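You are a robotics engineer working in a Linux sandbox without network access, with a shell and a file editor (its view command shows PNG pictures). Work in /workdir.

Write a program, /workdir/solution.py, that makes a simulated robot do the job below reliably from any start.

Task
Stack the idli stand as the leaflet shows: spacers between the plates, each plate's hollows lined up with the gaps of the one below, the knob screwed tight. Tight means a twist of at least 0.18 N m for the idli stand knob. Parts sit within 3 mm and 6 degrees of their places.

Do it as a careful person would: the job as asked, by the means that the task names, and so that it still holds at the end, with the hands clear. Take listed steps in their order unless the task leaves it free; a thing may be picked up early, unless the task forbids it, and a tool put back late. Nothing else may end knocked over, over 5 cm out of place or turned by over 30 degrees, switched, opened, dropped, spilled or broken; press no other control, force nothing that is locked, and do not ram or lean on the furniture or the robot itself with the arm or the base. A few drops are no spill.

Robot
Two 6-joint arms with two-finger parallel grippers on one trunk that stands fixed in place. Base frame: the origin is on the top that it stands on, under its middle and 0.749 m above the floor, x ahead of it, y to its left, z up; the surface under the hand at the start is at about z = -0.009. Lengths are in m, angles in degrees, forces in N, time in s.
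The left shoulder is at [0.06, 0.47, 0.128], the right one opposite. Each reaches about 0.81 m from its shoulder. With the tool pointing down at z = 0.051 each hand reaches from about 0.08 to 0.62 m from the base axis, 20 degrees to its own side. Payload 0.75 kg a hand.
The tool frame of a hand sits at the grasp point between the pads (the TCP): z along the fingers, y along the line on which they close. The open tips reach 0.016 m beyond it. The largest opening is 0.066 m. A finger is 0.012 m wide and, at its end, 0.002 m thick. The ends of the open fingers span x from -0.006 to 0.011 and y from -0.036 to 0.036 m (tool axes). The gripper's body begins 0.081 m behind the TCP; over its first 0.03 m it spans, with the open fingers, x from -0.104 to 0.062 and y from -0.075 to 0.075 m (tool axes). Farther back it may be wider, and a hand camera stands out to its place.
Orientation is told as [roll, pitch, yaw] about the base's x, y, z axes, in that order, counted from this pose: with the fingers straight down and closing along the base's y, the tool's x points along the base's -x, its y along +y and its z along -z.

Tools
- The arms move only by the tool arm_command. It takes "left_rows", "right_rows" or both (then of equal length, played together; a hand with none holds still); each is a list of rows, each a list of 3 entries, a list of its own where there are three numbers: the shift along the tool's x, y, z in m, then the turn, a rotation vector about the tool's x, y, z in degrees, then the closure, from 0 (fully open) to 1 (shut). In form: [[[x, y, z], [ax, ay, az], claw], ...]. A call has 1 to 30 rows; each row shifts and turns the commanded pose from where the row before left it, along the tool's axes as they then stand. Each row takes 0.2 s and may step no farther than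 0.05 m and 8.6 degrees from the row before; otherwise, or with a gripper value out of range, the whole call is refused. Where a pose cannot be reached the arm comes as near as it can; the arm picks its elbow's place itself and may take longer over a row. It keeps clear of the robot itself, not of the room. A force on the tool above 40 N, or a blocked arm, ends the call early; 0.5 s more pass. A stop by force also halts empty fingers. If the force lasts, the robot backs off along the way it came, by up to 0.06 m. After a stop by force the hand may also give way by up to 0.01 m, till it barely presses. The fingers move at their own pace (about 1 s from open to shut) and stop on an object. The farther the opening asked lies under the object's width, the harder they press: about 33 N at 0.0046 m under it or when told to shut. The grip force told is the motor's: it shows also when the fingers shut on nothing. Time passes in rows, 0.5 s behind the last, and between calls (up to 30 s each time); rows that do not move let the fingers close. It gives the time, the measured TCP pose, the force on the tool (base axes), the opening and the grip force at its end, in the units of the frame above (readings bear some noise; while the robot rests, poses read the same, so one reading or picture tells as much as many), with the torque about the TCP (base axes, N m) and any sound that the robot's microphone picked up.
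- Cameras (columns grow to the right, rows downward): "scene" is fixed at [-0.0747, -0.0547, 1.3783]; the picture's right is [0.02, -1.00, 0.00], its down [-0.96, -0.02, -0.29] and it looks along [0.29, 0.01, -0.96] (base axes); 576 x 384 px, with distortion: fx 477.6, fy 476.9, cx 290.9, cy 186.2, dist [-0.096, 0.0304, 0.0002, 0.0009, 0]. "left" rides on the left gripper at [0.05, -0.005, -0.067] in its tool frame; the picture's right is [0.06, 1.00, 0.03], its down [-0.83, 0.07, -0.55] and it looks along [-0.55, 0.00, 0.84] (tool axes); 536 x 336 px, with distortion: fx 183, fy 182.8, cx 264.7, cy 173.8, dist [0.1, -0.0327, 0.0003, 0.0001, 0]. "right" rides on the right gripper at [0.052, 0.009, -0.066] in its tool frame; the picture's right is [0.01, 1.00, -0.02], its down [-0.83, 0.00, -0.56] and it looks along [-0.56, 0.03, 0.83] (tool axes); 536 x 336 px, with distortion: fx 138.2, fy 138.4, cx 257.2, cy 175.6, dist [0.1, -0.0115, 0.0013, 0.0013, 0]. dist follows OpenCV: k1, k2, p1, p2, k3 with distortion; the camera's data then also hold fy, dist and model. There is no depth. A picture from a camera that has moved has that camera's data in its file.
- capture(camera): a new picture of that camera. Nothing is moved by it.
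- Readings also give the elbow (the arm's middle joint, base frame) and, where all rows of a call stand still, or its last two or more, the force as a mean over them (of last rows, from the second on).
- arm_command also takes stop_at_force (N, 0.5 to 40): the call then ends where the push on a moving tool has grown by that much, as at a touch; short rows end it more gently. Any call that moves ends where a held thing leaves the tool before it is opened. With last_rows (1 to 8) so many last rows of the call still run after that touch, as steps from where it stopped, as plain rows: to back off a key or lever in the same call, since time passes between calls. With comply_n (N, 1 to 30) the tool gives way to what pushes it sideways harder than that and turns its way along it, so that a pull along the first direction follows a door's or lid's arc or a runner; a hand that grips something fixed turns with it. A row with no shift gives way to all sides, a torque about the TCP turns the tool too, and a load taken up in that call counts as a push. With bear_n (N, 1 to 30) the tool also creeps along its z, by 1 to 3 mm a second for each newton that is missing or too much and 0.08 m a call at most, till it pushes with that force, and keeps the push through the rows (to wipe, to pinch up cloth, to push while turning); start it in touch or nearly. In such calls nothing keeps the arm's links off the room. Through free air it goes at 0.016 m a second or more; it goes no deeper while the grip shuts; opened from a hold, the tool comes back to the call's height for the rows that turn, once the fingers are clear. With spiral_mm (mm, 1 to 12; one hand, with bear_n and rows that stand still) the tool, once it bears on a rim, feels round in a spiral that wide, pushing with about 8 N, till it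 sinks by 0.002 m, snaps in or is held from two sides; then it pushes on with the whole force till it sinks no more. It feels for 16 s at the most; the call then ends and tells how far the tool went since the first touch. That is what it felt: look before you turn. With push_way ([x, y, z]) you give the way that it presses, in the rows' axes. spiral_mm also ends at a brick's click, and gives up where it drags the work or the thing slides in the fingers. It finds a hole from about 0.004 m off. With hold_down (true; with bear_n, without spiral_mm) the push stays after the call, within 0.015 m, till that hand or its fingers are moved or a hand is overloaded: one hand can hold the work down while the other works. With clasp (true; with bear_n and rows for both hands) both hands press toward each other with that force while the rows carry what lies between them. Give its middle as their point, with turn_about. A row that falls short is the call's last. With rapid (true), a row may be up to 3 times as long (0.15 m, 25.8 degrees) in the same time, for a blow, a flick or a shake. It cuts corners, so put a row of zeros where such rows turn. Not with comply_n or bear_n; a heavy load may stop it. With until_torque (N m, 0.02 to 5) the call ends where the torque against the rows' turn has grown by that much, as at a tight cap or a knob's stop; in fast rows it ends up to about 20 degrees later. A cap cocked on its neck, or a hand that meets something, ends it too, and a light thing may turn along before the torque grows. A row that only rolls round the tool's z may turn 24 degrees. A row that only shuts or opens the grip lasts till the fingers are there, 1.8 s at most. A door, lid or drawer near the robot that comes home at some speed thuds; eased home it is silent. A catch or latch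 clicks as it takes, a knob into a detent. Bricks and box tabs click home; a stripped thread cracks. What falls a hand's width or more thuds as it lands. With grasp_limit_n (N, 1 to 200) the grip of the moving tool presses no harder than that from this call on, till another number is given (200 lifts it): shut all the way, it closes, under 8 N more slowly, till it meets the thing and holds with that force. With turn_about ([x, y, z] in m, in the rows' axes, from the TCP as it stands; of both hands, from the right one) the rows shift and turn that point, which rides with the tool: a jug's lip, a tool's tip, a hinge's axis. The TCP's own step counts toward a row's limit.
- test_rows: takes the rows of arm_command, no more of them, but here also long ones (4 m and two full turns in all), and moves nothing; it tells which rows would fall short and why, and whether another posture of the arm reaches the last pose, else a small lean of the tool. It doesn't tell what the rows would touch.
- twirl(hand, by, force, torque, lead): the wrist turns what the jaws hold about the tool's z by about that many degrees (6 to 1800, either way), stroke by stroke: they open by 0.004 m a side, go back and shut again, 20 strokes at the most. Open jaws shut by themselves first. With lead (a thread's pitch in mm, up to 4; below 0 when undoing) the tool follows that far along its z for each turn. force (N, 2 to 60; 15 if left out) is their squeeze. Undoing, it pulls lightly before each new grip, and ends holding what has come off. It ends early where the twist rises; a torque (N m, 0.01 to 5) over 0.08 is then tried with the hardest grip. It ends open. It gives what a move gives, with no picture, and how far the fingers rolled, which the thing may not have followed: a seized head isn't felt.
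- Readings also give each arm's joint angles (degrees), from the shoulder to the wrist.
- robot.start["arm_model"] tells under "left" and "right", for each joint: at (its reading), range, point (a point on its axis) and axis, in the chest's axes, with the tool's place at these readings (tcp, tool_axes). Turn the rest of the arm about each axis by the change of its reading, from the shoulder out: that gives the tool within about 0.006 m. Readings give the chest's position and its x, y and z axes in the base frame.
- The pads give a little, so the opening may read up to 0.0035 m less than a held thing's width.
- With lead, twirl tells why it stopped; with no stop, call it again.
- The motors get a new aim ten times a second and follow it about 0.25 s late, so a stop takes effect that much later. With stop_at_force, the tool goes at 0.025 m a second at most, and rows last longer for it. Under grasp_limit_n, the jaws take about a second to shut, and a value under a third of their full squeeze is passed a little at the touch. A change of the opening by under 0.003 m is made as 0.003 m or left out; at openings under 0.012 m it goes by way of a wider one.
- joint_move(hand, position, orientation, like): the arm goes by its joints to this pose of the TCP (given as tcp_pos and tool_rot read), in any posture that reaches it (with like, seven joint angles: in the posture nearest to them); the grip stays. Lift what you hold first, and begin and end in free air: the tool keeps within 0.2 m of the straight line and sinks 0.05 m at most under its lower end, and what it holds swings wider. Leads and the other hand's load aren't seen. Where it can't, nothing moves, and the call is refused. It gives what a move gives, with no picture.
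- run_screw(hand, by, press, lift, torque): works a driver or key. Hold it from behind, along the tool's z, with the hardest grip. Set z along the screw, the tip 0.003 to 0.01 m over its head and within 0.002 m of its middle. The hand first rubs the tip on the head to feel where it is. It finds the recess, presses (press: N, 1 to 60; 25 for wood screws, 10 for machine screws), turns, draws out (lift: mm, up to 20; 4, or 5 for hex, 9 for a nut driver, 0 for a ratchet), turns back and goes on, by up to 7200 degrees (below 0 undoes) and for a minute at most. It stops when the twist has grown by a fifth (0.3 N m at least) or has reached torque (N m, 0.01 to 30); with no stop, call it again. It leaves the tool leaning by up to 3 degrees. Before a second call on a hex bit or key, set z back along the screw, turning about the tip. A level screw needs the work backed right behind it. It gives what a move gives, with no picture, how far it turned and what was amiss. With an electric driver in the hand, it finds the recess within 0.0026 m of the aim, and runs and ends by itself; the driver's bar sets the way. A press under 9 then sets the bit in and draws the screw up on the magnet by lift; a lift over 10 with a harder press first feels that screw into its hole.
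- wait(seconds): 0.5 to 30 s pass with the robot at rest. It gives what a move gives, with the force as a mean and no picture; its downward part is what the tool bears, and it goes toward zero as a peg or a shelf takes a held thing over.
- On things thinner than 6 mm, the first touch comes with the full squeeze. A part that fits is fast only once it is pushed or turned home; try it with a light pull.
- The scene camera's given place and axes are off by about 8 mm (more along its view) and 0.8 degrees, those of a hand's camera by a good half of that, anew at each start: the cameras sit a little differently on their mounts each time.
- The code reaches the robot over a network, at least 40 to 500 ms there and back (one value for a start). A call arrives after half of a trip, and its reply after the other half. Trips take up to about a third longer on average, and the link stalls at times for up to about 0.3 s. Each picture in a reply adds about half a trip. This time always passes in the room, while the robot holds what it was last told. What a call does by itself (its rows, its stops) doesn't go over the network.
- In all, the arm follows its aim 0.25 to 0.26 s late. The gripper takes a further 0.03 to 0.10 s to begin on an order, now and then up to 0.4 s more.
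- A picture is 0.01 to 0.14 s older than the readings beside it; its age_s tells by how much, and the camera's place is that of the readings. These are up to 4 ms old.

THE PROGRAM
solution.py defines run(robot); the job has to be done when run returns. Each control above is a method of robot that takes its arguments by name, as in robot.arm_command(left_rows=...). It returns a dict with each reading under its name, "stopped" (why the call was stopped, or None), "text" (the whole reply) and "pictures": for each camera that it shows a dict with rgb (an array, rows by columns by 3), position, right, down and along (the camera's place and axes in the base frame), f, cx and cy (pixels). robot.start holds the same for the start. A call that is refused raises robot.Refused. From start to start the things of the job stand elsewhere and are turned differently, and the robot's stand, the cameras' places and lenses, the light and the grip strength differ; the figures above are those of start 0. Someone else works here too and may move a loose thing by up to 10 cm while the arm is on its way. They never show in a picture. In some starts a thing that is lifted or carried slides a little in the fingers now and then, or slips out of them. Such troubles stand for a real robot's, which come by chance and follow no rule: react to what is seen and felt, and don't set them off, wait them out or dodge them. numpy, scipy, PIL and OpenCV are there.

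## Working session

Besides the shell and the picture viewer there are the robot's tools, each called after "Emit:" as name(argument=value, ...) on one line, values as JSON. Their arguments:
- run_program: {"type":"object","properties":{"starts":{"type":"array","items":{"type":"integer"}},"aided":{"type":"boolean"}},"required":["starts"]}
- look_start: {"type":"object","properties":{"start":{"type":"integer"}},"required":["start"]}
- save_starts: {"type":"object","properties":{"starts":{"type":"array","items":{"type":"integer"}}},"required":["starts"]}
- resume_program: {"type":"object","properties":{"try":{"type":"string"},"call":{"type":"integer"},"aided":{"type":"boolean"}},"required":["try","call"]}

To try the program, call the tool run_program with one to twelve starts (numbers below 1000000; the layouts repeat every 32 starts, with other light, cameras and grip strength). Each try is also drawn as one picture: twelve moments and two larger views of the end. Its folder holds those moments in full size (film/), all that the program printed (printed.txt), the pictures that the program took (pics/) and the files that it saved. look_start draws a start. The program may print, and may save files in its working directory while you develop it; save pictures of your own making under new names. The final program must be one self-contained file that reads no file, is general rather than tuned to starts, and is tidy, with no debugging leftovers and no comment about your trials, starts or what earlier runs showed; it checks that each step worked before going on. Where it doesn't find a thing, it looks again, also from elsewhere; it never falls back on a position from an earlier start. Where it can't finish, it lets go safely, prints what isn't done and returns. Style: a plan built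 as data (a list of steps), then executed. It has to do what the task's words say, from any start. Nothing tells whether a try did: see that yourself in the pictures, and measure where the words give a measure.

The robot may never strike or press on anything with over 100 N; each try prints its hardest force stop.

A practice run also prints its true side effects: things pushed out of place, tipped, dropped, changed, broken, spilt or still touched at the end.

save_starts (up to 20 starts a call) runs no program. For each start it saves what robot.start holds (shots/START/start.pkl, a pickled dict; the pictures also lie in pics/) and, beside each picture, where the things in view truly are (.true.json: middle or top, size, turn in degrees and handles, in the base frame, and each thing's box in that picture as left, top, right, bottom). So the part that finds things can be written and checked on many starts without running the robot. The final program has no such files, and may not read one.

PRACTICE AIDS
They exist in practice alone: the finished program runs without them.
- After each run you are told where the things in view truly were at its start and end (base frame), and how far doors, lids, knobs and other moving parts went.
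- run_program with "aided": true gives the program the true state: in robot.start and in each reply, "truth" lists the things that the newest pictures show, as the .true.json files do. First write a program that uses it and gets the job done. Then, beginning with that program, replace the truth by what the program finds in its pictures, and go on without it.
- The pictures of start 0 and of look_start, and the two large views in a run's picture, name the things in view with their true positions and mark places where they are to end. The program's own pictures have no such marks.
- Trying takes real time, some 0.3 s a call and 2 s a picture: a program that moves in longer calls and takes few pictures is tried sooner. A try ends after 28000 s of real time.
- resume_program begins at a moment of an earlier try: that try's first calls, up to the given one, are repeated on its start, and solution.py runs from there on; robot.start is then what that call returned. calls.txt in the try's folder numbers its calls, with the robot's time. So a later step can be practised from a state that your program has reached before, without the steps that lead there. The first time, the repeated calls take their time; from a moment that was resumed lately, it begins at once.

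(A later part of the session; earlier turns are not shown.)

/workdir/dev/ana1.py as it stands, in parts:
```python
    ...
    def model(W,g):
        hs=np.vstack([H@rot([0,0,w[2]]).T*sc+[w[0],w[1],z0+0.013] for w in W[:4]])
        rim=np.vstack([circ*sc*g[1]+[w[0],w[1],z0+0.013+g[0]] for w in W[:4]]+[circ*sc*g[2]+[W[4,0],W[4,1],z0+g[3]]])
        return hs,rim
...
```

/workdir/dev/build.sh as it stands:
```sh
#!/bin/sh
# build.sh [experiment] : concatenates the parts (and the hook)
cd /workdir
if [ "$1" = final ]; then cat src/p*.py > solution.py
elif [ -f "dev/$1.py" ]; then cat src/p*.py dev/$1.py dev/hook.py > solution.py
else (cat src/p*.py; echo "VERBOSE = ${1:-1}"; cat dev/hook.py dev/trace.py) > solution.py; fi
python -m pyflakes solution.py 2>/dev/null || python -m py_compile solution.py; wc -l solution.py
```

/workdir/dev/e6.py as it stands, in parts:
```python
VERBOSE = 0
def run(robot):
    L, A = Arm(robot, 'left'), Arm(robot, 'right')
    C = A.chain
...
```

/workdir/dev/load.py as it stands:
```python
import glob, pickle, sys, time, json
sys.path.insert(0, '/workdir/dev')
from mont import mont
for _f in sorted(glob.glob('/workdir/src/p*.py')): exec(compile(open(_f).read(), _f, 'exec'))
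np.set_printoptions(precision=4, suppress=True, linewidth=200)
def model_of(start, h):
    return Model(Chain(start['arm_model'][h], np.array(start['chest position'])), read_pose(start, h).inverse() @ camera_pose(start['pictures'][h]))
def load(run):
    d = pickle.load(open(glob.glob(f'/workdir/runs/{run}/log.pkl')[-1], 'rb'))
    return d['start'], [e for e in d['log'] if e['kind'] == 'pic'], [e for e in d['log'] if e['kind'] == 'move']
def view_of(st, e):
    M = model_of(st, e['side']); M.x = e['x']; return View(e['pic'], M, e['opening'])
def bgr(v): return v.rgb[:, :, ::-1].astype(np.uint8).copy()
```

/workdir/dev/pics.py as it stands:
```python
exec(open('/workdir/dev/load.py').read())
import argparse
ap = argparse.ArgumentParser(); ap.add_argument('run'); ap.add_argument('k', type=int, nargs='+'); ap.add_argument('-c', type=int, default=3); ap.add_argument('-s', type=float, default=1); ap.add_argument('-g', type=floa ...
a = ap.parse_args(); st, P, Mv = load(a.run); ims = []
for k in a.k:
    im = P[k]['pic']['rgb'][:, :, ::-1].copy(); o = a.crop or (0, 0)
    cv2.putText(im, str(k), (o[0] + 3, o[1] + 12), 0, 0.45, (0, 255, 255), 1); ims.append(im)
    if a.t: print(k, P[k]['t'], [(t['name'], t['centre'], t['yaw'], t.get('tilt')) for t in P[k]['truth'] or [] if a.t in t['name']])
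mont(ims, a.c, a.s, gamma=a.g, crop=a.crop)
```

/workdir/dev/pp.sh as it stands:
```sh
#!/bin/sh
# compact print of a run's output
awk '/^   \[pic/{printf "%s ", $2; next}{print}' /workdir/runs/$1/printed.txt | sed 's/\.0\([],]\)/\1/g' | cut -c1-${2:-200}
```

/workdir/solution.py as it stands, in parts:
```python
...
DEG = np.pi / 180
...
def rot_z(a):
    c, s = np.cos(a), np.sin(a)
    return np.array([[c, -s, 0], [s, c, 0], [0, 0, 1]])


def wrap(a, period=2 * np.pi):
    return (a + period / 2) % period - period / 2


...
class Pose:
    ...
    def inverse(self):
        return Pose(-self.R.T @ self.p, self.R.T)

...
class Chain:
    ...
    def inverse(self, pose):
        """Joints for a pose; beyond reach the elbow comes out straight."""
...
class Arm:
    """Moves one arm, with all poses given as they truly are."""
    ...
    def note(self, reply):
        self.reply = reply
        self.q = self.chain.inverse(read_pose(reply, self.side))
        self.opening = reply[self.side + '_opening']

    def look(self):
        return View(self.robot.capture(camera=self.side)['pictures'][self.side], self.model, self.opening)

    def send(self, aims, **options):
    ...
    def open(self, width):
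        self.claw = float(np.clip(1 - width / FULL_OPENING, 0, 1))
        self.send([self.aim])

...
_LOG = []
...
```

Emit:
run_program(starts=[18,8,29], aided=true)

```text
start 18: the program ran to its end; ended at 590 s after 372 calls; force stops 0; side effects: none; picture: runs/011_start18/film.png
truly, at the start (base frame, m): idli plate middle [0.249, 0.13, 0.014], turned 116.0 degrees; steel spacer middle [0.208, -0.023, 0.009], turned 12.0 degrees; idli plate middle [0.388, -0.339, 0.014], turned -55.0 degrees; steel spacer middle [0.207, -0.091, 0.009], turned 141.0 degrees; idli plate middle [0.369, -0.016, 0.014], turned -79.0 degrees; steel spacer middle [0.184, -0.307, 0.009], turned -38.0 degrees; idli plate middle [0.254, -0.494, 0.014], turned 4.0 degrees; idli stand knob middle [0.191, -0.353, 0.015], turned 55.0 degrees; idli stand foot middle [0.274, -0.186, 0.09], turned -88.0 degrees; blue work board middle [0.312, -0.184, 0.0], turned -88.0 degrees; steel liner middle [0.603, -0.52, 0.024], turned -88.0 degrees
truly, at the end (base frame, m): idli plate middle [0.277, -0.187, 0.08], turned 97.0 degrees; idli plate middle [0.277, -0.187, 0.153], turned 1.0 degrees; idli plate middle [0.277, -0.187, 0.043], turned -97.0 degrees; idli plate middle [0.276, -0.187, 0.116], turned 100.0 degrees; idli stand knob middle [0.276, -0.186, 0.183], turned 175.0 degrees; blue work board middle [0.312, -0.185, 0.0], turned -88.0 degrees; idli stand leaflet middle [0.586, -0.176, 0.122], turned -88.0 degrees
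68] F [3.0, 5.4, 2.4] op 0.0301 33.3  
   [pic 97]
TRUTH [([277.0, -187.0, 80.0], 98.0, 0), ([277.0, -187.0, 153.0], 2.0, 0), ([277.0, -187.0, 43.0], -96.0, 0), ([276.0, -187.0, 116.0], 101.0, 0), ([277.0, -187.0, 195.0], 67.0, 3), ([276.0, -186.0, 90.0], -88.0, 0)]
      r t 370.3 [ 275.7 -180.5  210.2] trail [-0.45 -0.95  0.29  0.47 -0.11 -0.82] F [2.5, 5.0, 1.9] op 0.0301 33.5  
      r t 371.1 [ 275.7 -180.5  206.2] trail [-0.55 -0.95  0.25  0.47  0.03 -0.86] F [2.8, 5.7, 1.4] op 0.0301 33.2  
      r t 371.9 [ 275.3 -180.4  204. ] trail [-0.65 -0.99  0.23  0.37  0.1  -0.98] F [2.8, 6.2, 1.4] op 0.0304 32.6  
      r t 372.8 [ 275.1 -180.7  202.3] trail [-0.81 -1.03  0.25  0.38  0.02 -1.05] F [0.4, 6.0, 3.7] op 0.0301 33.2  
      r t 373.6 [ 275.1 -180.7  202.3] trail [-0.98 -0.97  0.53  0.38 -0.33 -1.11] F [2.0, 6.0, 4.1] op 0.0301 33.6  
   [pic 98]
TRUTH [([276.0, -187.0, 80.0], 98.0, 0), ([276.0, -187.0, 153.0], 2.0, 0), ([276.0, -187.0, 43.0], -96.0, 0), ([276.0, -187.0, 116.0], 101.0, 0), ([276.0, -187.0, 184.0], 67.0, 0), ([276.0, -187.0, 90.0], -88.0, 0)]
z0 0.20039336060533125 [ 0.0009 -0.0005 -0.0019]
      r t 446.1 [ 278.8 -180.6  202.4] trail [   0.05   -1.22    0.95   -0.65   -0.17 -176.82] F [0.5, 1.5, 0.9] op 0.0655 0.1  
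chest axes: [[1.0, 0.0, 0.0], [0.0, 1.0, 0.0], [0.0, 0.0, 1.0]]
fingers rolled: 207.0
strokes: 5
   [pic 99]
TRUTH [([276.0, -186.0, 80.0], 97.0, 0), ([276.0, -186.0, 153.0], 0.0, 0), ([276.0, -186.0, 43.0], -98.0, 0), ([276.0, -186.0, 116.0], 99.0, 0), ([276.0, -185.0, 183.0], -137.0, 0), ([276.0, -185.0, 90.0], -89.0, 0)]
      r t 517.8 [ 281.9 -182.7  203. ] trail [   1.05   -1.76    1.72   -1.4    -1.18 -177.14] F [-0.5, -0.9, 0.9] op 0.0658 0.0  
chest axes: [[1.0, 0.0, 0.0], [0.0, 1.0, 0.0], [0.0, 0.0, 1.0]]
fingers rolled: 3.0
strokes: 3
   [pic 100]
TRUTH [([277.0, -187.0, 80.0], 97.0, 0), ([277.0, -187.0, 153.0], 1.0, 0), ([277.0, -186.0, 43.0], -97.0, 0), ([276.0, -187.0, 116.0], 99.0, 0), ([276.0, -186.0, 183.0], -137.0, 0), ([276.0, -186.0, 90.0], -89.0, 0)]
      r t 590.1 [ 285.3 -181.3  207.1] trail [   1.37   -2.5     3.41   -1.48   -2.44 -177.2 ] F [0.4, 0.6, 1.4] op 0.0661 0.0  
chest axes: [[1.0, 0.0, 0.0], [0.0, 1.0, 0.0], [0.0, 0.0, 1.0]]
fingers rolled: 52.0
strokes: 3
   [pic 101]
TRUTH [([277.0, -187.0, 80.0], 97.0, 0), ([277.0, -187.0, 153.0], 1.0, 0), ([277.0, -187.0, 43.0], -97.0, 0), ([276.0, -187.0, 116.0], 100.0, 0), ([276.0, -186.0, 183.0], 175.0, 0), ([276.0, -186.0, 90.0], -89.0, 0)]

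start 8: the program ran to its end; ended at 356 s after 377 calls; force stops 0; side effects: none; picture: runs/011_start8/film.png
truly, at the start (base frame, m): idli plate middle [0.266, 0.134, 0.017], turned 47.0 degrees; steel spacer middle [0.227, 0.013, 0.012], turned 0.0 degrees; idli plate middle [0.391, -0.333, 0.017], turned -101.0 degrees; steel spacer middle [0.214, -0.047, 0.012], turned 88.0 degrees; idli plate middle [0.382, -0.029, 0.017], turned 77.0 degrees; steel spacer middle [0.221, -0.283, 0.012], turned 171.0 degrees; idli plate middle [0.254, -0.481, 0.017], turned -44.0 degrees; idli stand knob middle [0.224, -0.326, 0.018], turned 67.0 degrees; idli stand foot middle [0.28, -0.171, 0.095], turned -89.0 degrees; blue work board middle [0.319, -0.17, 0.003], turned -89.0 degrees; steel liner middle [0.602, -0.512, 0.027], turned -89.0 degrees; idli stand leaflet middle [0.593, -0.167, 0.122], turned -89.0 degrees
truly, at the end (base frame, m): idli plate middle [0.283, -0.171, 0.084], turned 38.0 degrees; idli plate middle [0.283, -0.17, 0.159], turned -49.0 degrees; idli plate middle [0.283, -0.171, 0.046], turned 62.0 degrees; idli plate middle [0.283, -0.171, 0.121], turned 60.0 degrees; idli stand knob middle [0.225, -0.328, 0.018], turned 67.0 degrees; idli stand foot middle [0.282, -0.171, 0.095], turned -89.0 degrees; blue work board middle [0.319, -0.17, 0.003], turned -89.0 degrees; idli stand leaflet middle [0.593, -0.167, 0.122], turned -89.0 degrees
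-0.39] F [0.0, 0.7, -0.7] op 0.0 23.1  
   [pic 97]
TRUTH [([283.0, -171.0, 84.0], 38.0, 0), ([283.0, -170.0, 159.0], -49.0, 0), ([283.0, -171.0, 46.0], 62.0, 0), ([283.0, -171.0, 121.0], 60.0, 0), ([282.0, -171.0, 95.0], -89.0, 0)]
      r t 346.5 [ 282.8 -179.   216. ] trail [-0.31 -0.21  0.32  0.7  -0.89 -0.3 ] F [1.2, 1.8, 0.4] op 0.0 23.0  
      r t 347.2 [ 283.9 -177.5  213.5] trail [-0.27 -0.1   0.57  0.77 -0.75 -0.21] F [2.0, 3.1, 2.1] op 0.0 22.6  
      r t 348.0 [ 282.6 -179.2  207.2] trail [-0.16 -0.32  0.41  0.7  -0.87 -0.16] F [4.4, 4.8, 2.3] op 0.0 22.9  
      r t 348.8 [ 282.6 -179.1  206.8] trail [-0.1  -0.19  0.12  0.7  -0.71 -0.09] F [4.2, 3.8, 2.3] op 0.0 23.0  
      r t 349.6 [ 282.9 -178.7  206.7] trail [-0.03 -0.01  0.13  0.69 -0.7  -0.01] F [2.2, 2.5, 2.5] op 0.0 22.5  
   [pic 98]
TRUTH [([283.0, -171.0, 84.0], 38.0, 0), ([283.0, -170.0, 159.0], -49.0, 0), ([283.0, -171.0, 46.0], 62.0, 0), ([283.0, -171.0, 121.0], 60.0, 0), ([282.0, -171.0, 95.0], -89.0, 0)]
z0 0.2055060557606522 [-0.0002  0.0004 -0.0012]
      r t 351.8 [ 282.9 -178.7  206.7] trail [-0.03 -0.01  0.13  0.69 -0.7  -0.01] F [2.5, 3.3, 1.9] op 0.0 22.6 the jaws are shut, and hold nothing 
chest axes: [[1.0, 0.0, 0.0], [0.0, 1.0, 0.0], [0.0, 0.0, 1.0]]
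fingers rolled: 0.0
strokes: 0
stopped: the jaws are shut, and hold nothing
   [pic 99]
TRUTH [([283.0, -171.0, 84.0], 38.0, 0), ([283.0, -170.0, 159.0], -49.0, 0), ([283.0, -171.0, 46.0], 62.0, 0), ([283.0, -171.0, 121.0], 60.0, 0), ([282.0, -171.0, 95.0], -89.0, 0)]
      r t 353.9 [ 282.9 -178.7  206.7] trail [-0.03 -0.01  0.13  0.69 -0.7  -0.01] F [2.3, 2.6, 3.1] op 0.0 22.7 the jaws are shut, and hold nothing 
chest axes: [[1.0, 0.0, 0.0], [0.0, 1.0, 0.0], [0.0, 0.0, 1.0]]
fingers rolled: 0.0
strokes: 0
stopped: the jaws are shut, and hold nothing
   [pic 100]
TRUTH [([283.0, -171.0, 84.0], 38.0, 0), ([283.0, -170.0, 159.0], -49.0, 0), ([283.0, -171.0, 46.0], 62.0, 0), ([283.0, -171.0, 121.0], 60.0, 0), ([282.0, -171.0, 95.0], -89.0, 0)]
      r t 356.1 [ 282.9 -178.7  206.7] trail [-0.03 -0.01  0.13  0.69 -0.7  -0.01] F [2.5, 3.0, 1.4] op 0.0 23.2 the jaws are shut, and hold nothing 
chest axes: [[1.0, 0.0, 0.0], [0.0, 1.0, 0.0], [0.0, 0.0, 1.0]]
fingers rolled: 0.0
strokes: 0
stopped: the jaws are shut, and hold nothing
   [pic 101]
TRUTH [([283.0, -171.0, 84.0], 38.0, 0), ([283.0, -170.0, 159.0], -49.0, 0), ([283.0, -171.0, 46.0], 62.0, 0), ([283.0, -171.0, 121.0], 60.0, 0), ([282.0, -171.0, 95.0], -89.0, 0)]

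start 29: the program ran to its end; ended at 246 s after 218 calls; force stops 0; side effects: none; picture: runs/011_start29/film.png
truly, at the start (base frame, m): idli plate middle [0.281, 0.128, 0.016], turned 48.0 degrees; steel spacer middle [0.25, -0.014, 0.011], turned 12.0 degrees; idli plate middle [0.413, -0.324, 0.016], turned 146.0 degrees; steel spacer middle [0.245, -0.057, 0.011], turned 162.0 degrees; idli plate middle [0.379, -0.027, 0.016], turned -143.0 degrees; steel spacer middle [0.252, -0.315, 0.011], turned 101.0 degrees; idli plate middle [0.285, -0.503, 0.016], turned 83.0 degrees; idli stand knob middle [0.255, -0.379, 0.017], turned -177.0 degrees; idli stand foot middle [0.313, -0.189, 0.095], turned -88.0 degrees; blue work board middle [0.352, -0.188, 0.001], turned -88.0 degrees
truly, at the end (base frame, m): idli plate middle [0.315, -0.188, 0.084], turned 33.0 degrees; steel spacer middle [0.25, -0.014, 0.011], turned 12.0 degrees; idli plate middle [0.414, -0.324, 0.016], turned 146.0 degrees; idli plate middle [0.316, -0.188, 0.045], turned -167.0 degrees; steel spacer middle [0.314, -0.188, 0.103], turned 150.0 degrees; idli plate middle [0.281, -0.502, 0.016], turned 86.0 degrees; idli stand knob middle [0.255, -0.379, 0.017], turned -177.0 degrees; green checked napkin middle [0.259, -0.794, 0.01], its own corners [[0.369, -0.816, -0.007], [0.346, -0.717, -0.007], [0.168, -0.787, -0.007], [0.28, -0.909, -0.005]], 29% lying open; idli stand foot middle [0.315, -0.188, 0.095], turned -88.0 degrees; blue work board middle [0.352, -0.188, 0.001], turned -88.0 degrees; steel liner middle [0.641, -0.525, 0.025], turned -88.0 degrees; red chapati box middle [0.618, -0.786, 0.023], turned -88.0 degrees
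8.0, 45.0], -167.0, 0), ([314.0, -189.0, 95.0], -88.0, 0)]
OFF (0, 0) settle [-0.3299  0.243   0.1714] 4.5 insert [0.9315 0.228  0.1924] [-0.5, -1.1, 2.7]
   [pic 38]
TRUTH [([315.0, -187.0, 185.0], 32.0, 1), ([315.0, -188.0, 46.0], -167.0, 0), ([314.0, -188.0, 95.0], -88.0, 0)]
down [ 0.0694 -0.2014  0.1914] [-1.9, -0.2, 3.1]
   [pic 39]
TRUTH [([315.0, -188.0, 84.0], 33.0, 1), ([316.0, -188.0, 45.0], -167.0, 0), ([315.0, -188.0, 95.0], -88.0, 0)]
   [pic 40]
TRUTH [([315.0, -188.0, 84.0], 33.0, 0), ([316.0, -188.0, 45.0], -167.0, 0), ([315.0, -188.0, 95.0], -88.0, 0)]
   [pic 41]
   [pic 42]
   [pic 43]
   [pic 44]
   [pic 45]
pick miss [-0.0632  0.2976 -0.2535]
   [pic 46]
   [pic 47]
TRUTH [([252.0, -316.0, 11.0], 102.0, 0)]
   [pic 48]
   [pic 49]
TRUTH [([316.0, -188.0, 64.0], 167.0, 0), ([315.0, -189.0, 197.0], 150.0, 1), ([315.0, -188.0, 95.0], -88.0, 0)]
OFF (0, 0) settle [-0.1722  0.2789 -0.5368] 4.700000000000017 insert [-0.4029  0.0642 -0.0144] [0.7, -0.5, 2.4]
   [pic 50]
TRUTH [([316.0, -188.0, 64.0], 167.0, 0), ([315.0, -189.0, 180.0], 150.0, 1), ([315.0, -188.0, 95.0], -88.0, 0)]
down [ 0.5231 -0.5808  0.1205] [-1.0, 0.2, 2.9]
   [pic 51]
TRUTH [([315.0, -188.0, 64.0], 167.0, 0), ([314.0, -188.0, 103.0], 150.0, 1), ([315.0, -188.0, 95.0], -88.0, 0)]
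   [pic 52]
TRUTH [([315.0, -188.0, 64.0], 167.0, 0), ([314.0, -188.0, 103.0], 150.0, 0), ([315.0, -188.0, 95.0], -88.0, 0)]
   [pic 53]
   [pic 54]
   [pic 55]
   [pic 56]
   [pic 57]
pick miss [-0.5327  0.0836 -0.2061]
   [pic 58]
   [pic 59]
TRUTH [([286.0, -502.0, 16.0], 83.0, 0)]
      r t 245.9 [ 283.  -498.4   75.3] trail [ 0.29 -0.16 -0.28 -0.4   0.23  0.5 ] F [-2.4, -0.5, 0.8] op 0.0 25.9 stopped in row 5 (right hand): the held thing left the tool; the commanded pose is now the measured one 
Traceback (most recent call last):
  File "solution.py", line 716, in run
    _run(robot)
    ~~~~^^^^^^^
  File "solution.py", line 659, in run
    A.go(at(c, z + 0.04, h, LEAN), step=0.01)
    ~~~~^^^^^^^^^^^^^^^^^^^^^^^^^^^^^^^^^^^^^
  File "solution.py", line 579, in go
    self.send([self.chain.forward(self.model.joints(pose)) for pose in path[1:]])
    ~~~~~~~~~^^^^^^^^^^^^^^^^^^^^^^^^^^^^^^^^^^^^^^^^^^^^^^^^^^^^^^^^^^^^^^^^^^^^
  File "solution.py", line 561, in send
    raise Trouble('the %s arm stopped: %s' % (self.side, self.reply['stopped']))
<run_path>.Trouble: the right arm stopped: stopped in row 5 (right hand): the held thing left the tool; the commanded pose is now the measured one
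```

```bash
cd /workdir && dev/pp.sh 011_start18 | grep -v TRUTH | sed -n '7,60p'; dev/pp.sh 011_start8 | grep -v TRUTH | sed -n '7,45p'; tail -8 runs/011_start18/calls.txt | cut -c1-400;  python dev/pics.py 011_start18 92 93 94 95 96 97 98 99 100 101 89 90 -c 4 -s 2 --crop 150,50,390,250 -t knob
```

```text
7] plates 1 0.7371400531831194 0.00460436103280344 0.9838643194599388
map [0.1874 0.7702 2.0409] 0.6789508151388729
8] 9] pick miss [-0.7017 -0.0515  0.5627]
OFF (0, 0) settle [ 0.4282 -0.0492  0.0966] 5.0 insert [ 0.1778 -0.0944 -0.4069] [0.4, 1.6, 2.2]
down [-0.843   0.4229 -0.6504] [1.1, 0.1, 2.7]
17] 18] 19] 20] 21] pick miss [ 5.8539 -0.2522  2.0199]
OFF (0, 0) settle [ 0.4714 -0.0845 -0.3246] 9.599999999999994 insert [ 0.2943 -0.4773 -1.6982] [-1.1, 1.2, 2.6]
down [ 0.0823 -0.4902  0.0263] [-1.7, 0.5, 4.3]
29] 30] 31] 32] 33] pick miss [ 0.1209 -0.252  -0.4233]
OFF (0, 0) settle [-0.0355 -0.3069  1.2987] 5.899999999999977 insert [ 0.4473 -2.0334 -1.016 ] [1.4, 2.8, 3.6]
down [-0.7793 -0.5873 -0.251 ] [-1.9, 0.3, 4.3]
41] 42] 43] 44] 45] pick miss [-0.1317 -0.0022 -0.2311]
OFF (0, 0) settle [-0.3521 -0.0967 -0.3623] 4.399999999999977 insert [ 0.83   -0.3373 -0.0595] [-1.9, 2, 3.4]
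down [ 0.2948 -1.1704 -0.7569] [-1.6, 1.9, 3.9]
53] 54] 55] 56] 57] pick miss [ 0.1084 -0.311  -0.4975]
OFF (0, 0) settle [-0.0286 -0.1757  0.8307] 6.799999999999983 insert [ 0.9264 -0.2402  1.9107] [0.4, 2.1, 2.2]
down [-0.42   -0.5089 -0.682 ] [-2.7, 2, 4.4]
65] 66] 67] 68] 69] pick miss [-0.9529 -1.7983 -1.478 ]
OFF (0, 0) settle [-0.5643  0.2168 -0.4472] 4.2000000000000455 insert [ 1.2026 -0.2129  0.1636] [1.4, 1.2, 3.9]
down [ 0.016  -1.8025 -1.0348] [-0.4, 7.1, 8.6]
77] 78] 79] 80] 81] pick miss [-0.0112  0.3139  0.0272]
OFF (0, 0) settle [ 0.0135 -0.2119 -1.2966] 4.2000000000000455 insert [ 0.6543 -0.5353 -0.0732] [-1.5, 1.8, 2.6]
down [ 0.4128 -0.3363 -0.6538] [-0.8, 0.4, 2.2]
89] 90] 91]       r t 351.3 [ 194.  -348.3   94.2] trail [-0.69  0.44  0.1   0.47 -0.07 -0.95] F [0.6, 0.4, 2.4] op 0.0563 0.1  
92]       r t 353.2 [ 194.6 -349.3   66.6] trail [-0.69  0.23  0.11  0.66  0.04 -1.04] F [-0.3, 1.5, 3.1] op 0.0563 0.0  
      r t 354.2 [ 195.1 -349.    57.4] trail [-0.55  0.02  0.29  0.75  0.06 -1.06] F [0.3, 0.4, 3] op 0.0563 0.1  
93]       r t 355.6 [ 194.  -350.1   44.5] trail [-0.31  0.05  0.35  0.76 -0.24 -0.97] F [1, 0.2, 3] op 0.0563 0.0  
      r t 356.7 [ 194.9 -349.5   35.7] trail [-0.09 -0.16  0.39  0.88 -0.08 -1.03] F [0.8, -1.1, 1.2] op 0.0563 0.0  
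      r t 357.5 [ 194.2 -348.8   32.1] trail [-0.17 -0.23  0.4   0.93  0.06 -1.29] F [1.8, 0, 3.1] op 0.0563 0.0  
pick miss [-0.2426 -0.43    0.2099]
94]       r t 359.0 [ 193.1 -349.4   30.7] trail [-0.15 -0.24  0.05  0.82  0.43 -1.12] F [3.2, 1.5, 1] op 0.0304 33.3  
      r t 363.2 [ 276.3 -185.5  242.6] trail [ 0.19  0.16 -1.23  0.46  0.3  -0.7 ] F [-2.8, -5.3, -3.8] op 0.0301 33.0  
      r t 364.7 [ 278.  -177.6  233.2] trail [ 0.05 -0.13  0.04  0.56  0.12 -0.34] F [0.1, -0.2, 3.5] op 0.0301 33.0  
      r t 365.8 [ 276.2 -180.   219.5] trail [ 0.02 -0.97  0.29  0.47 -0.2  -0.36] F [3.6, 4.5, 2] op 0.0301 32.6  
      r t 366.6 [ 275.8 -180.3  217.7] trail [-0.08 -1.13  0.16  0.47 -0.   -0.48] F [3.7, 4.6, 2.4] op 0.0301 33.3  
      r t 367.4 [ 275.4 -180.8  215.6] trail [-0.2  -1.17  0.06  0.47  0.05 -0.51] F [3.8, 5.9, 2] op 0.0301 32.7  
      r t 368.3 [ 275.3 -181.2  214.5] trail [-0.29 -1.07 -0.05  0.47  0.06 -0.61] F [4.4, 5.5, 1.9] op 0.0301 33.2  
      r t 369.2 [ 275.8 -180.8  214.2] trail [-0.35 -0.95  0.14  0.47 -0.06 -0.68] F [3, 5.4, 2.4] op 0.0301 33.3  
      r t 370.3 [ 275.7 -180.5  210.2] trail [-0.45 -0.95  0.29  0.47 -0.11 -0.82] F [2.5, 5, 1.9] op 0.0301 33.5  
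      r t 371.1 [ 275.7 -180.5  206.2] trail [-0.55 -0.95  0.25  0.47  0.03 -0.86] F [2.8, 5.7, 1.4] op 0.0301 33.2  
      r t 371.9 [ 275.3 -180.4  204. ] trail [-0.65 -0.99  0.23  0.37  0.1  -0.98] F [2.8, 6.2, 1.4] op 0.0304 32.6  
      r t 372.8 [ 275.1 -180.7  202.3] trail [-0.81 -1.03  0.25  0.38  0.02 -1.05] F [0.4, 6, 3.7] op 0.0301 33.2  
      r t 373.6 [ 275.1 -180.7  202.3] trail [-0.98 -0.97  0.53  0.38 -0.33 -1.11] F [2, 6, 4.1] op 0.0301 33.6  
z0 0.20039336060533125 [ 0.0009 -0.0005 -0.0019]
      r t 446.1 [ 278.8 -180.6  202.4] trail [   0.05   -1.22    0.95   -0.65   -0.17 -176.82] F [0.5, 1.5, 0.9] op 0.0655 0.1  
chest axes: [[1, 0, 0], [0, 1, 0], [0, 0, 1]]
fingers rolled: 207.0
strokes: 5
      r t 517.8 [ 281.9 -182.7  203. ] trail [   1.05   -1.76    1.72   -1.4    -1.18 -177.14] F [-0.5, -0.9, 0.9] op 0.0658 0.0  
chest axes: [[1, 0, 0], [0, 1, 0], [0, 0, 1]]
fingers rolled: 3.0
strokes: 3
      r t 590.1 [ 285.3 -181.3  207.1] trail [   1.37   -2.5     3.41   -1.48   -2.44 -177.2 ] F [0.4, 0.6, 1.4] op 0.0661 0.0  
chest axes: [[1, 0, 0], [0, 1, 0], [0, 0, 1]]
7] plates 1 0.651901563121839 0.006245658444170188 1.0013085292285528
map [0.2045 0.3145 0.5765] -1.472369436765073
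8] 9] pick miss [-0.3764 -0.4179 -0.0219]
OFF (0, 0) settle [ 0.5363  0.2258 -0.551 ] 4.100000000000001 insert [ 0.0563  0.3278 -0.3106] [-1.3, 0.8, 2.6]
down [-1.4188  0.7969  0.3551] [0.7, 0.7, 1.6]
17] 18] 19] 20] 21] pick miss [-0.8188 -0.7697 -1.5747]
OFF (0, 0) settle [ 0.0257  0.3951 -0.4604] 3.8999999999999915 insert [-0.0808 -0.3618  1.1287] [0, 0.1, 3.2]
down [-1.2933 -1.8439 -0.9898] [-2.3, 1.7, 10.7]
29] 30] 31] 32] 33] pick miss [ 0.6585 -0.7087  0.1293]
OFF (0, 0) settle [ 0.1859 -0.0437  0.1577] 4.699999999999989 insert [ 0.8216 -0.844   0.4887] [-0.2, 2.2, 1.7]
down [-0.6372 -0.3928 -0.8471] [0.1, 1.3, 3.5]
41] 42] 43] 44] 45] pick miss [-0.1432 -0.7051  0.3292]
OFF (0, 0) settle [-0.5338  0.3958 -0.797 ] 4.0 insert [ 0.2872 -0.6343  0.1593] [0.4, 0.3, 2.3]
down [-0.3725 -0.0162  0.3336] [-0.2, 0.5, 3.6]
53] 54] 55] 56] 57] pick miss [ 0.2772  0.5996 -0.5591]
OFF (0, 0) settle [-0.1636  1.0522  3.5853] 10.100000000000023 insert [ 0.0661 -1.2656  0.7144] [1.3, 0.8, 3.7]
down [-0.3824 -0.6623 -0.8383] [-3.3, -2.8, 11.7]
65] 66] 67] 68] 69] pick miss [0.1959 0.0845 0.0379]
OFF (0, 0) settle [-0.6616 -0.029  -0.5565] 4.100000000000023 insert [-0.2123 -0.3651  1.244 ] [-0.3, 0, 2.4]
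down [ 0.0489 -0.1359  0.4694] [0.3, 1.4, 2.6]
77] 78] 79] 80] 81] pick miss [0.3933 0.2957 0.4376]
OFF (0, 0) settle [-0.0696 -0.3653  0.8514] 5.5 insert [-0.1188 -0.092   0.1006] [-1.3, -2, 2.5]
down [0.3496 0.1826 0.6232] [-1.6, -1.3, 3.5]
89] 90] 91]       r t 324.6 [ 223.6 -336.1  100.1] trail [ 0.06  1.04  0.41  0.85 -0.82 -0.19] F [-0.3, -0.6, 2.3] op 0.056 0.0  
92]       r t 326.5 [ 222.8 -335.3   69.4] trail [ 0.69  1.19  0.36  0.77 -1.02  0.51] F [1.8, -0.1, 2.3] op 0.056 0.1  
      r t 327.4 [ 221.8 -333.1   60.6] trail [ 0.51  1.33  0.55  0.84 -1.32  0.38] F [2.1, -0.7, 3.6] op 0.056 0.1  
93]       r t 328.7 [ 230.6 -327.3   54.9] trail [ 0.73  2.56  1.49  0.91 -0.55 -0.67] F [-1.8, -4.9, 19] op 0.056 0.0  
pick miss [ -9.3172  -6.8802 -20.6771]
94]       r t 330.2 [ 231.  -327.1   54.6] trail [ 0.74  2.5   1.47  0.91 -0.36 -0.74] F [-2.1, -5.4, 17.7] op 0.0 23.2  
      r t 334.0 [ 282.5 -182.1  248.8] trail [-0.05  0.25 -0.16  0.68 -0.57 -0.55] F [-3.1, -5, -2.6] op 0.0 23.0  
      r t 335.3 [ 283.6 -176.9  239.2] trail [-0.07  0.18  1.02  0.67 -1.27 -0.25] F [0.7, 0.6, 3.2] op 0.0 22.9  
      r t 336.2 [ 282.9 -177.3  225.7] trail [-0.15 -0.11  0.82  0.68 -0.99 -0.21] F [1.9, 1.8, 1.9] op 0.0 23.0  
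      r t 337.0 [ 282.3 -178.1  222.2] trail [-0.24 -0.3   0.62  0.7  -0.89 -0.37] F [4.1, 4.6, 2.5] op 0.0 22.5  
      r t 337.8 [ 282.7 -177.7  221.6] trail [-0.29 -0.32  0.66  0.69 -0.82 -0.42] F [2.1, 2.9, 1.8] op 0.0 22.8  
      r t 338.5 [ 282.  -178.5  217.2] trail [-0.38 -0.41  0.34  0.71 -0.7  -0.47] F [3.2, 5.7, 1.5] op 0.0 23.1  
      r t 339.3 [ 281.7 -178.9  217.1] trail [-0.45 -0.26  0.09  0.71 -0.7  -0.55] F [0.5, 1.5, -1.2] op 0.0 23.0  
      r t 340.0 [ 281.5 -179.1  217.2] trail [-0.52  0.01 -0.3   0.71 -0.59 -0.62] F [-2.6, -2.6, -3.9] op 0.0 22.6  
      r t 340.8 [ 282.1 -178.3  219. ] trail [-0.59  0.23 -0.28  0.7  -0.63 -0.6 ] F [-3.9, -3, -3.9] op 0.0 22.0  
      r t 341.6 [ 282.1 -178.2  219. ] trail [-0.68  0.3  -0.07  0.7  -0.91 -0.69] F [-2.7, -2.8, -1.6] op 0.0 23.0  
365 373.6 s arm_command
366 373.8 s capture
367 446.1 s twirl
368 446.3 s capture
369 517.8 s twirl
370 517.9 s capture
371 590.1 s twirl
372 590.2 s capture
92 351.3 [('idli stand knob', [0.192, -0.353, 0.015], 55.0, 0)]
93 354.2 [('idli stand knob', [0.192, -0.353, 0.015], 55.0, 0)]
94 357.5 [('idli stand knob', [0.192, -0.353, 0.015], 55.0, 0)]
95 359.0 [('idli stand knob', [0.192, -0.354, 0.015], 55.0, 0)]
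96 363.2 [('idli stand knob', [0.278, -0.191, 0.224], 66.0, 3)]
97 369.2 [('idli stand knob', [0.277, -0.187, 0.195], 67.0, 3)]
98 373.6 [('idli stand knob', [0.276, -0.187, 0.184], 67.0, 0)]
99 446.1 [('idli stand knob', [0.276, -0.185, 0.183], -137.0, 0)]
100 517.8 [('idli stand knob', [0.276, -0.186, 0.183], -137.0, 0)]
101 590.1 [('idli stand knob', [0.276, -0.186, 0.183], 175.0, 0)]
89 343.7 [('idli stand knob', [0.192, -0.353, 0.015], 55.0, 0)]
90 344.9 [('idli stand knob', [0.192, -0.353, 0.015], 55.0, 0)]
```

View /workdir/v/m.png

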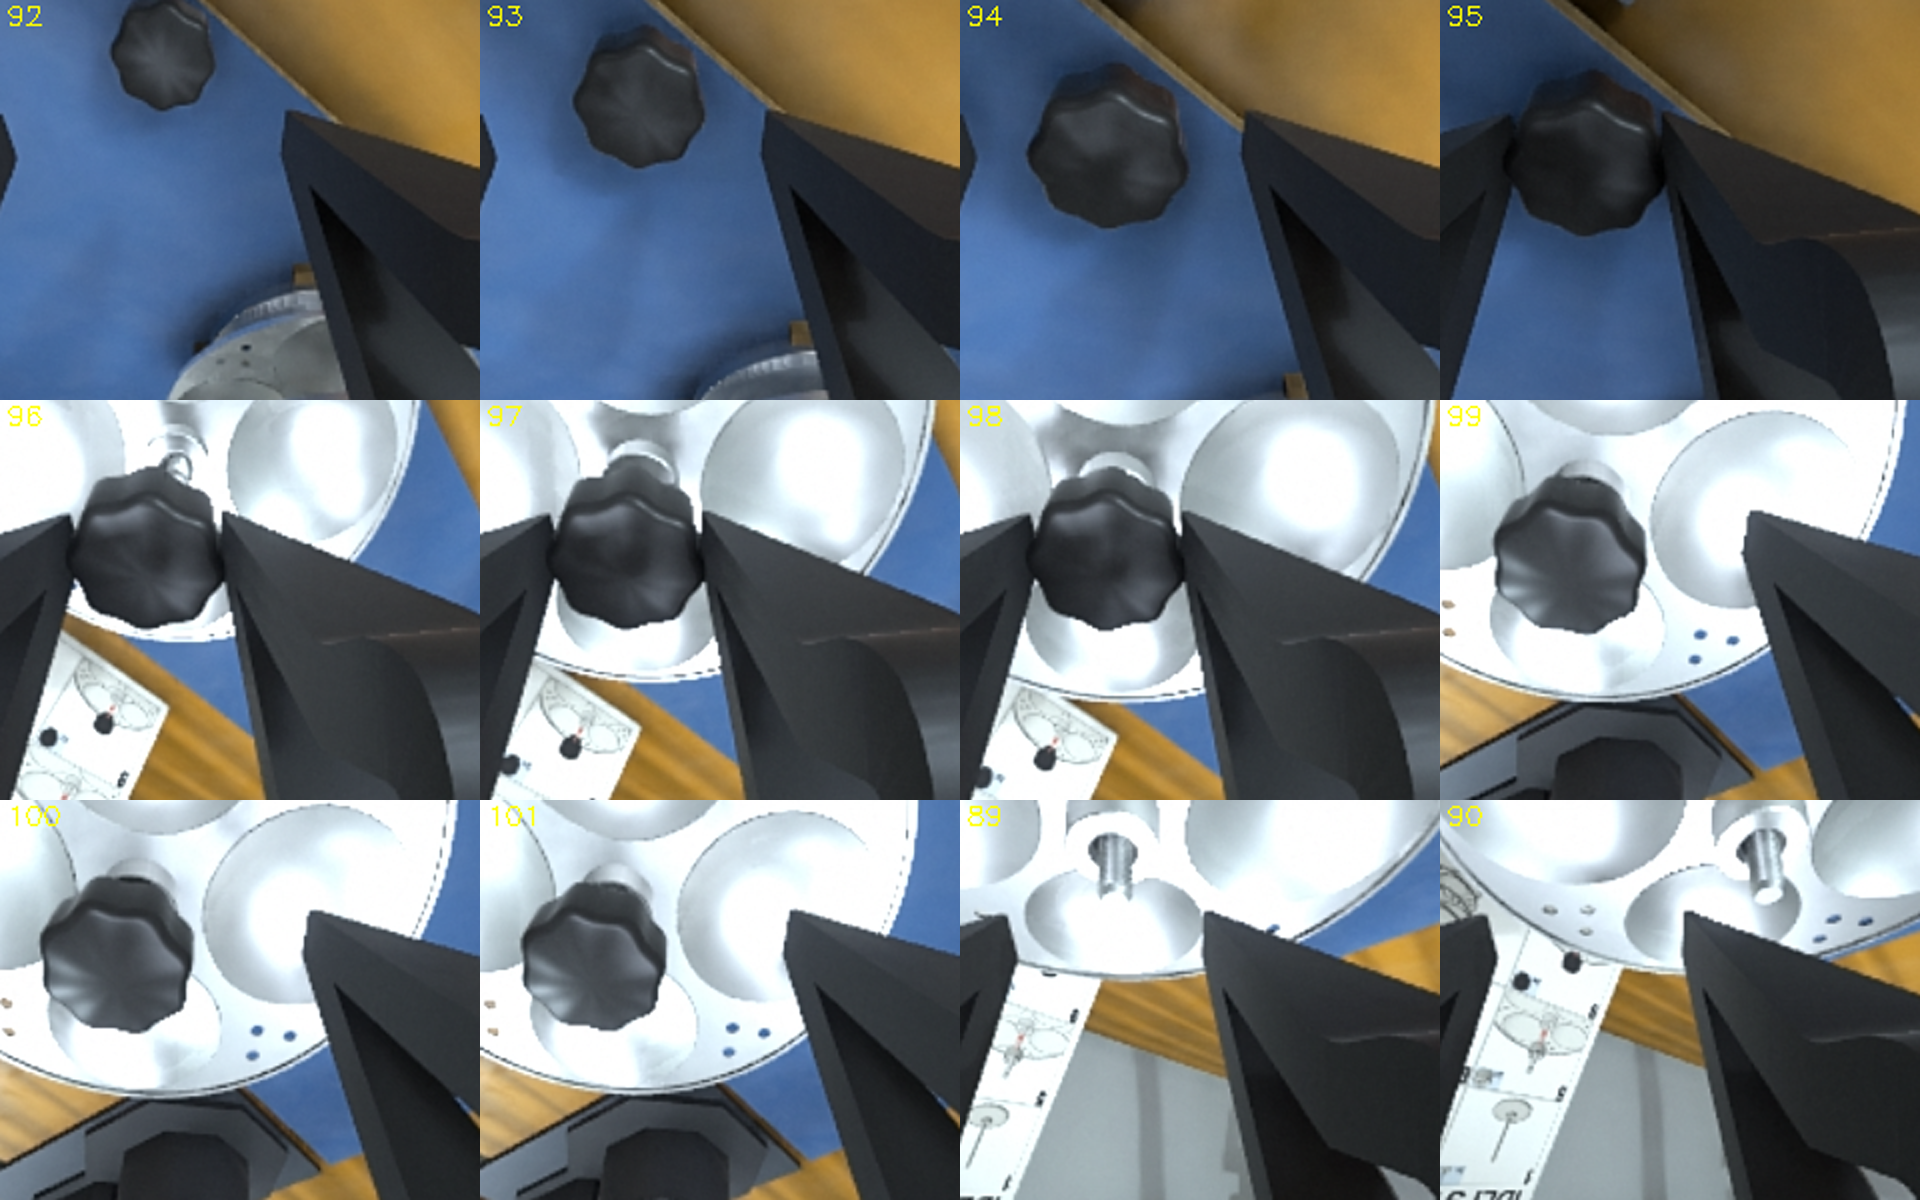

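```bash
cd /workdir && cat > dev/e8.py <<'EOF'
VERBOSE = 0
class Wrap:
    def __init__(s, robot, start): s._r, s.start = robot, start
    def __getattr__(s, k): return getattr(s._r, k)
def run(robot):
    st, aim, x = _pickle.loads(STATE)
    A = Arm(Wrap(robot, st), 'right'); A.model.x = x; A.aim = Pose(*aim); A.note(robot.start); A.claw = 1.0
    def rep(tag):
        r = A.reply
        print(tag, r['t'], 'q6 %.1f trail %.2f' % (A.q[5] / DEG, wrap(A.chain.inverse(A.aim)[5] - A.q[5]) / DEG), 'p', (A.pose.p * 1000).round(1), 'F', r['right_wrist_force'], 'M', r['right_ft_torque'], A.opening, r['right_gripper_force'], r['text'][r['text'].index('chest axes') + 62:].strip())
    def tr():
        A.look(); print('     ', [(t['name'][-5:], np.round(np.array(t['centre']) * 1000).astype(int).tolist(), int(t.get('yaw')), t.get('tilt')) for t in _LOG[-1]['truth'] if 'plate' in t['name'] or 'knob' in t['name'] or 'foot' in t['name']])
    def roll(by, step, sink=0.0):
        n = int(np.ceil(abs(by) / step)); a = A.aim
        A.send([a @ Pose(np.array([0, 0, sink * k / n]), rot_z(by * DEG * k / n)) for k in range(1, n + 1)])
    rep('start'); tr()
    for stroke in range(8):
        A.open(0.045); roll(-130 - A.q[5] / DEG, 23); rep('back'); A.open(0); rep('shut')
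        for k in range(13):
            roll(20, 10, 0.0015 * 20 / 360); rep('turn')
            hard = abs(A.reply['right_ft_torque'][2]) > 0.2
            if k % 4 == 0 or hard: tr()
            if hard: break
        if hard: break
    for k in range(10):
        roll(2, 2); rep('fine'); tr()
EOF
cat > /tmp/mk.py <<'EOF'
exec(open('/workdir/dev/load.py').read())
st,P,Mv=load('011_start18')
e=[e for e in Mv if e['r']['t']==373.6][0]
st=dict(st); st['pictures']={k:{a:b for a,b in v.items() if a!='rgb'} for k,v in st['pictures'].items()}; st.pop('text',None)
s=open('/workdir/solution.py').read().replace("VERBOSE = 0\n","VERBOSE = 0\nSTATE = %r\n"%pickle.dumps((st,e['aim'],e['x'])),1)
open('/workdir/solution.py','w').write(s)
EOF
dev/build.sh e8; python /tmp/mk.py
```

```text
648 solution.py
```

Emit:
resume_program(try="011_start18", call=365, aided=true)

```text
start 18: the program ran to its end; ended at 543 s after 181 calls; force stops 0; side effects: id knob is still touched; picture: runs/012_start18/film.png
truly, at the start (base frame, m): idli plate middle [0.249, 0.13, 0.014], turned 116.0 degrees; steel spacer middle [0.208, -0.023, 0.009], turned 12.0 degrees; idli plate middle [0.388, -0.339, 0.014], turned -55.0 degrees; steel spacer middle [0.207, -0.091, 0.009], turned 141.0 degrees; idli plate middle [0.369, -0.016, 0.014], turned -79.0 degrees; steel spacer middle [0.184, -0.307, 0.009], turned -38.0 degrees; idli plate middle [0.254, -0.494, 0.014], turned 4.0 degrees; idli stand knob middle [0.191, -0.353, 0.015], turned 55.0 degrees; idli stand foot middle [0.274, -0.186, 0.09], turned -88.0 degrees; blue work board middle [0.312, -0.184, 0.0], turned -88.0 degrees; steel liner middle [0.603, -0.52, 0.024], turned -88.0 degrees
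truly, at the end (base frame, m): idli plate middle [0.274, -0.19, 0.081], turned -15.0 degrees; idli plate middle [0.274, -0.192, 0.155], turned -112.0 degrees; idli plate middle [0.274, -0.189, 0.044], turned 151.0 degrees; idli plate middle [0.274, -0.191, 0.118], turned -12.0 degrees; idli stand knob middle [0.275, -0.192, 0.179], turned 144.0 degrees; blue work board middle [0.312, -0.185, 0.0], turned -88.0 degrees; idli stand leaflet middle [0.586, -0.176, 0.122], turned -88.0 degrees
', [274, -189, 44], 151, 1), ('plate', [274, -190, 118], -12, 1), (' knob', [275, -192, 179], 158, 1), (' foot', [275, -190, 92], 160, 1)]
fine 536.5 q6 137.9 trail 0.22 p [ 273.8 -182.4  199. ] F [1.3, 4.4, 0.1] M [-0.06, 0.12, 0.12] 0.0304 33.0 ]
      [('plate', [274, -190, 81], -15, 1), ('plate', [275, -191, 154], -112, 1), ('plate', [274, -189, 44], 151, 1), ('plate', [274, -190, 118], -12, 1), (' knob', [275, -192, 179], 156, 1), (' foot', [275, -190, 92], 160, 1)]
fine 537.6 q6 140.1 trail 0.02 p [ 273.8 -182.5  199. ] F [0.1, 2.0, 0.6] M [0.16, 0.15, 0.13] 0.0304 33.0 ]
      [('plate', [274, -190, 81], -15, 1), ('plate', [274, -191, 154], -112, 1), ('plate', [274, -189, 44], 151, 1), ('plate', [274, -190, 118], -12, 1), (' knob', [275, -192, 179], 154, 1), (' foot', [275, -190, 92], 160, 1)]
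fine 538.6 q6 142.2 trail -0.08 p [ 273.9 -182.5  199. ] F [0.0, 3.4, 0.2] M [0.15, 0.18, 0.1] 0.0304 33.4 ]
      [('plate', [274, -190, 81], -15, 1), ('plate', [274, -191, 154], -112, 1), ('plate', [274, -189, 44], 151, 1), ('plate', [274, -190, 118], -12, 1), (' knob', [275, -192, 179], 152, 1), (' foot', [275, -190, 92], 160, 1)]
fine 539.7 q6 144.0 trail 0.14 p [ 273.9 -182.6  199. ] F [-0.2, -0.1, 0.6] M [0.13, 0.18, 0.09] 0.0304 33.3 ]
      [('plate', [274, -190, 81], -15, 1), ('plate', [274, -191, 154], -112, 1), ('plate', [274, -189, 44], 151, 1), ('plate', [274, -190, 118], -12, 1), (' knob', [275, -192, 179], 150, 1), (' foot', [275, -190, 92], 160, 1)]
fine 540.8 q6 145.9 trail 0.25 p [ 274.  -182.4  199. ] F [0.3, 2.2, -0.2] M [0.11, -0.06, 0.12] 0.0304 32.7 ]
      [('plate', [274, -190, 81], -15, 1), ('plate', [274, -192, 155], -112, 1), ('plate', [274, -189, 44], 151, 1), ('plate', [274, -191, 118], -12, 1), (' knob', [275, -192, 179], 148, 1), (' foot', [275, -190, 92], 160, 1)]
fine 541.9 q6 147.8 trail 0.33 p [ 274.6 -182.1  199.1] F [1.1, 3.3, 0.2] M [-0.05, 0.18, 0.13] 0.0301 32.4 ]
      [('plate', [274, -190, 81], -15, 1), ('plate', [274, -191, 154], -112, 1), ('plate', [274, -189, 44], 151, 1), ('plate', [274, -190, 118], -12, 1), (' knob', [275, -192, 179], 146, 1), (' foot', [275, -190, 92], 160, 1)]
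fine 543.0 q6 149.7 trail 0.45 p [ 274.7 -182.9  199. ] F [-0.4, 2.0, -0.6] M [-0.1, -0.11, 0.13] 0.0301 33.6 ]
      [('plate', [274, -190, 81], -15, 1), ('plate', [274, -192, 155], -112, 1), ('plate', [274, -189, 44], 151, 1), ('plate', [274, -191, 118], -12, 1), (' knob', [275, -192, 179], 144, 1), (' foot', [275, -190, 92], 160, 1)]
```

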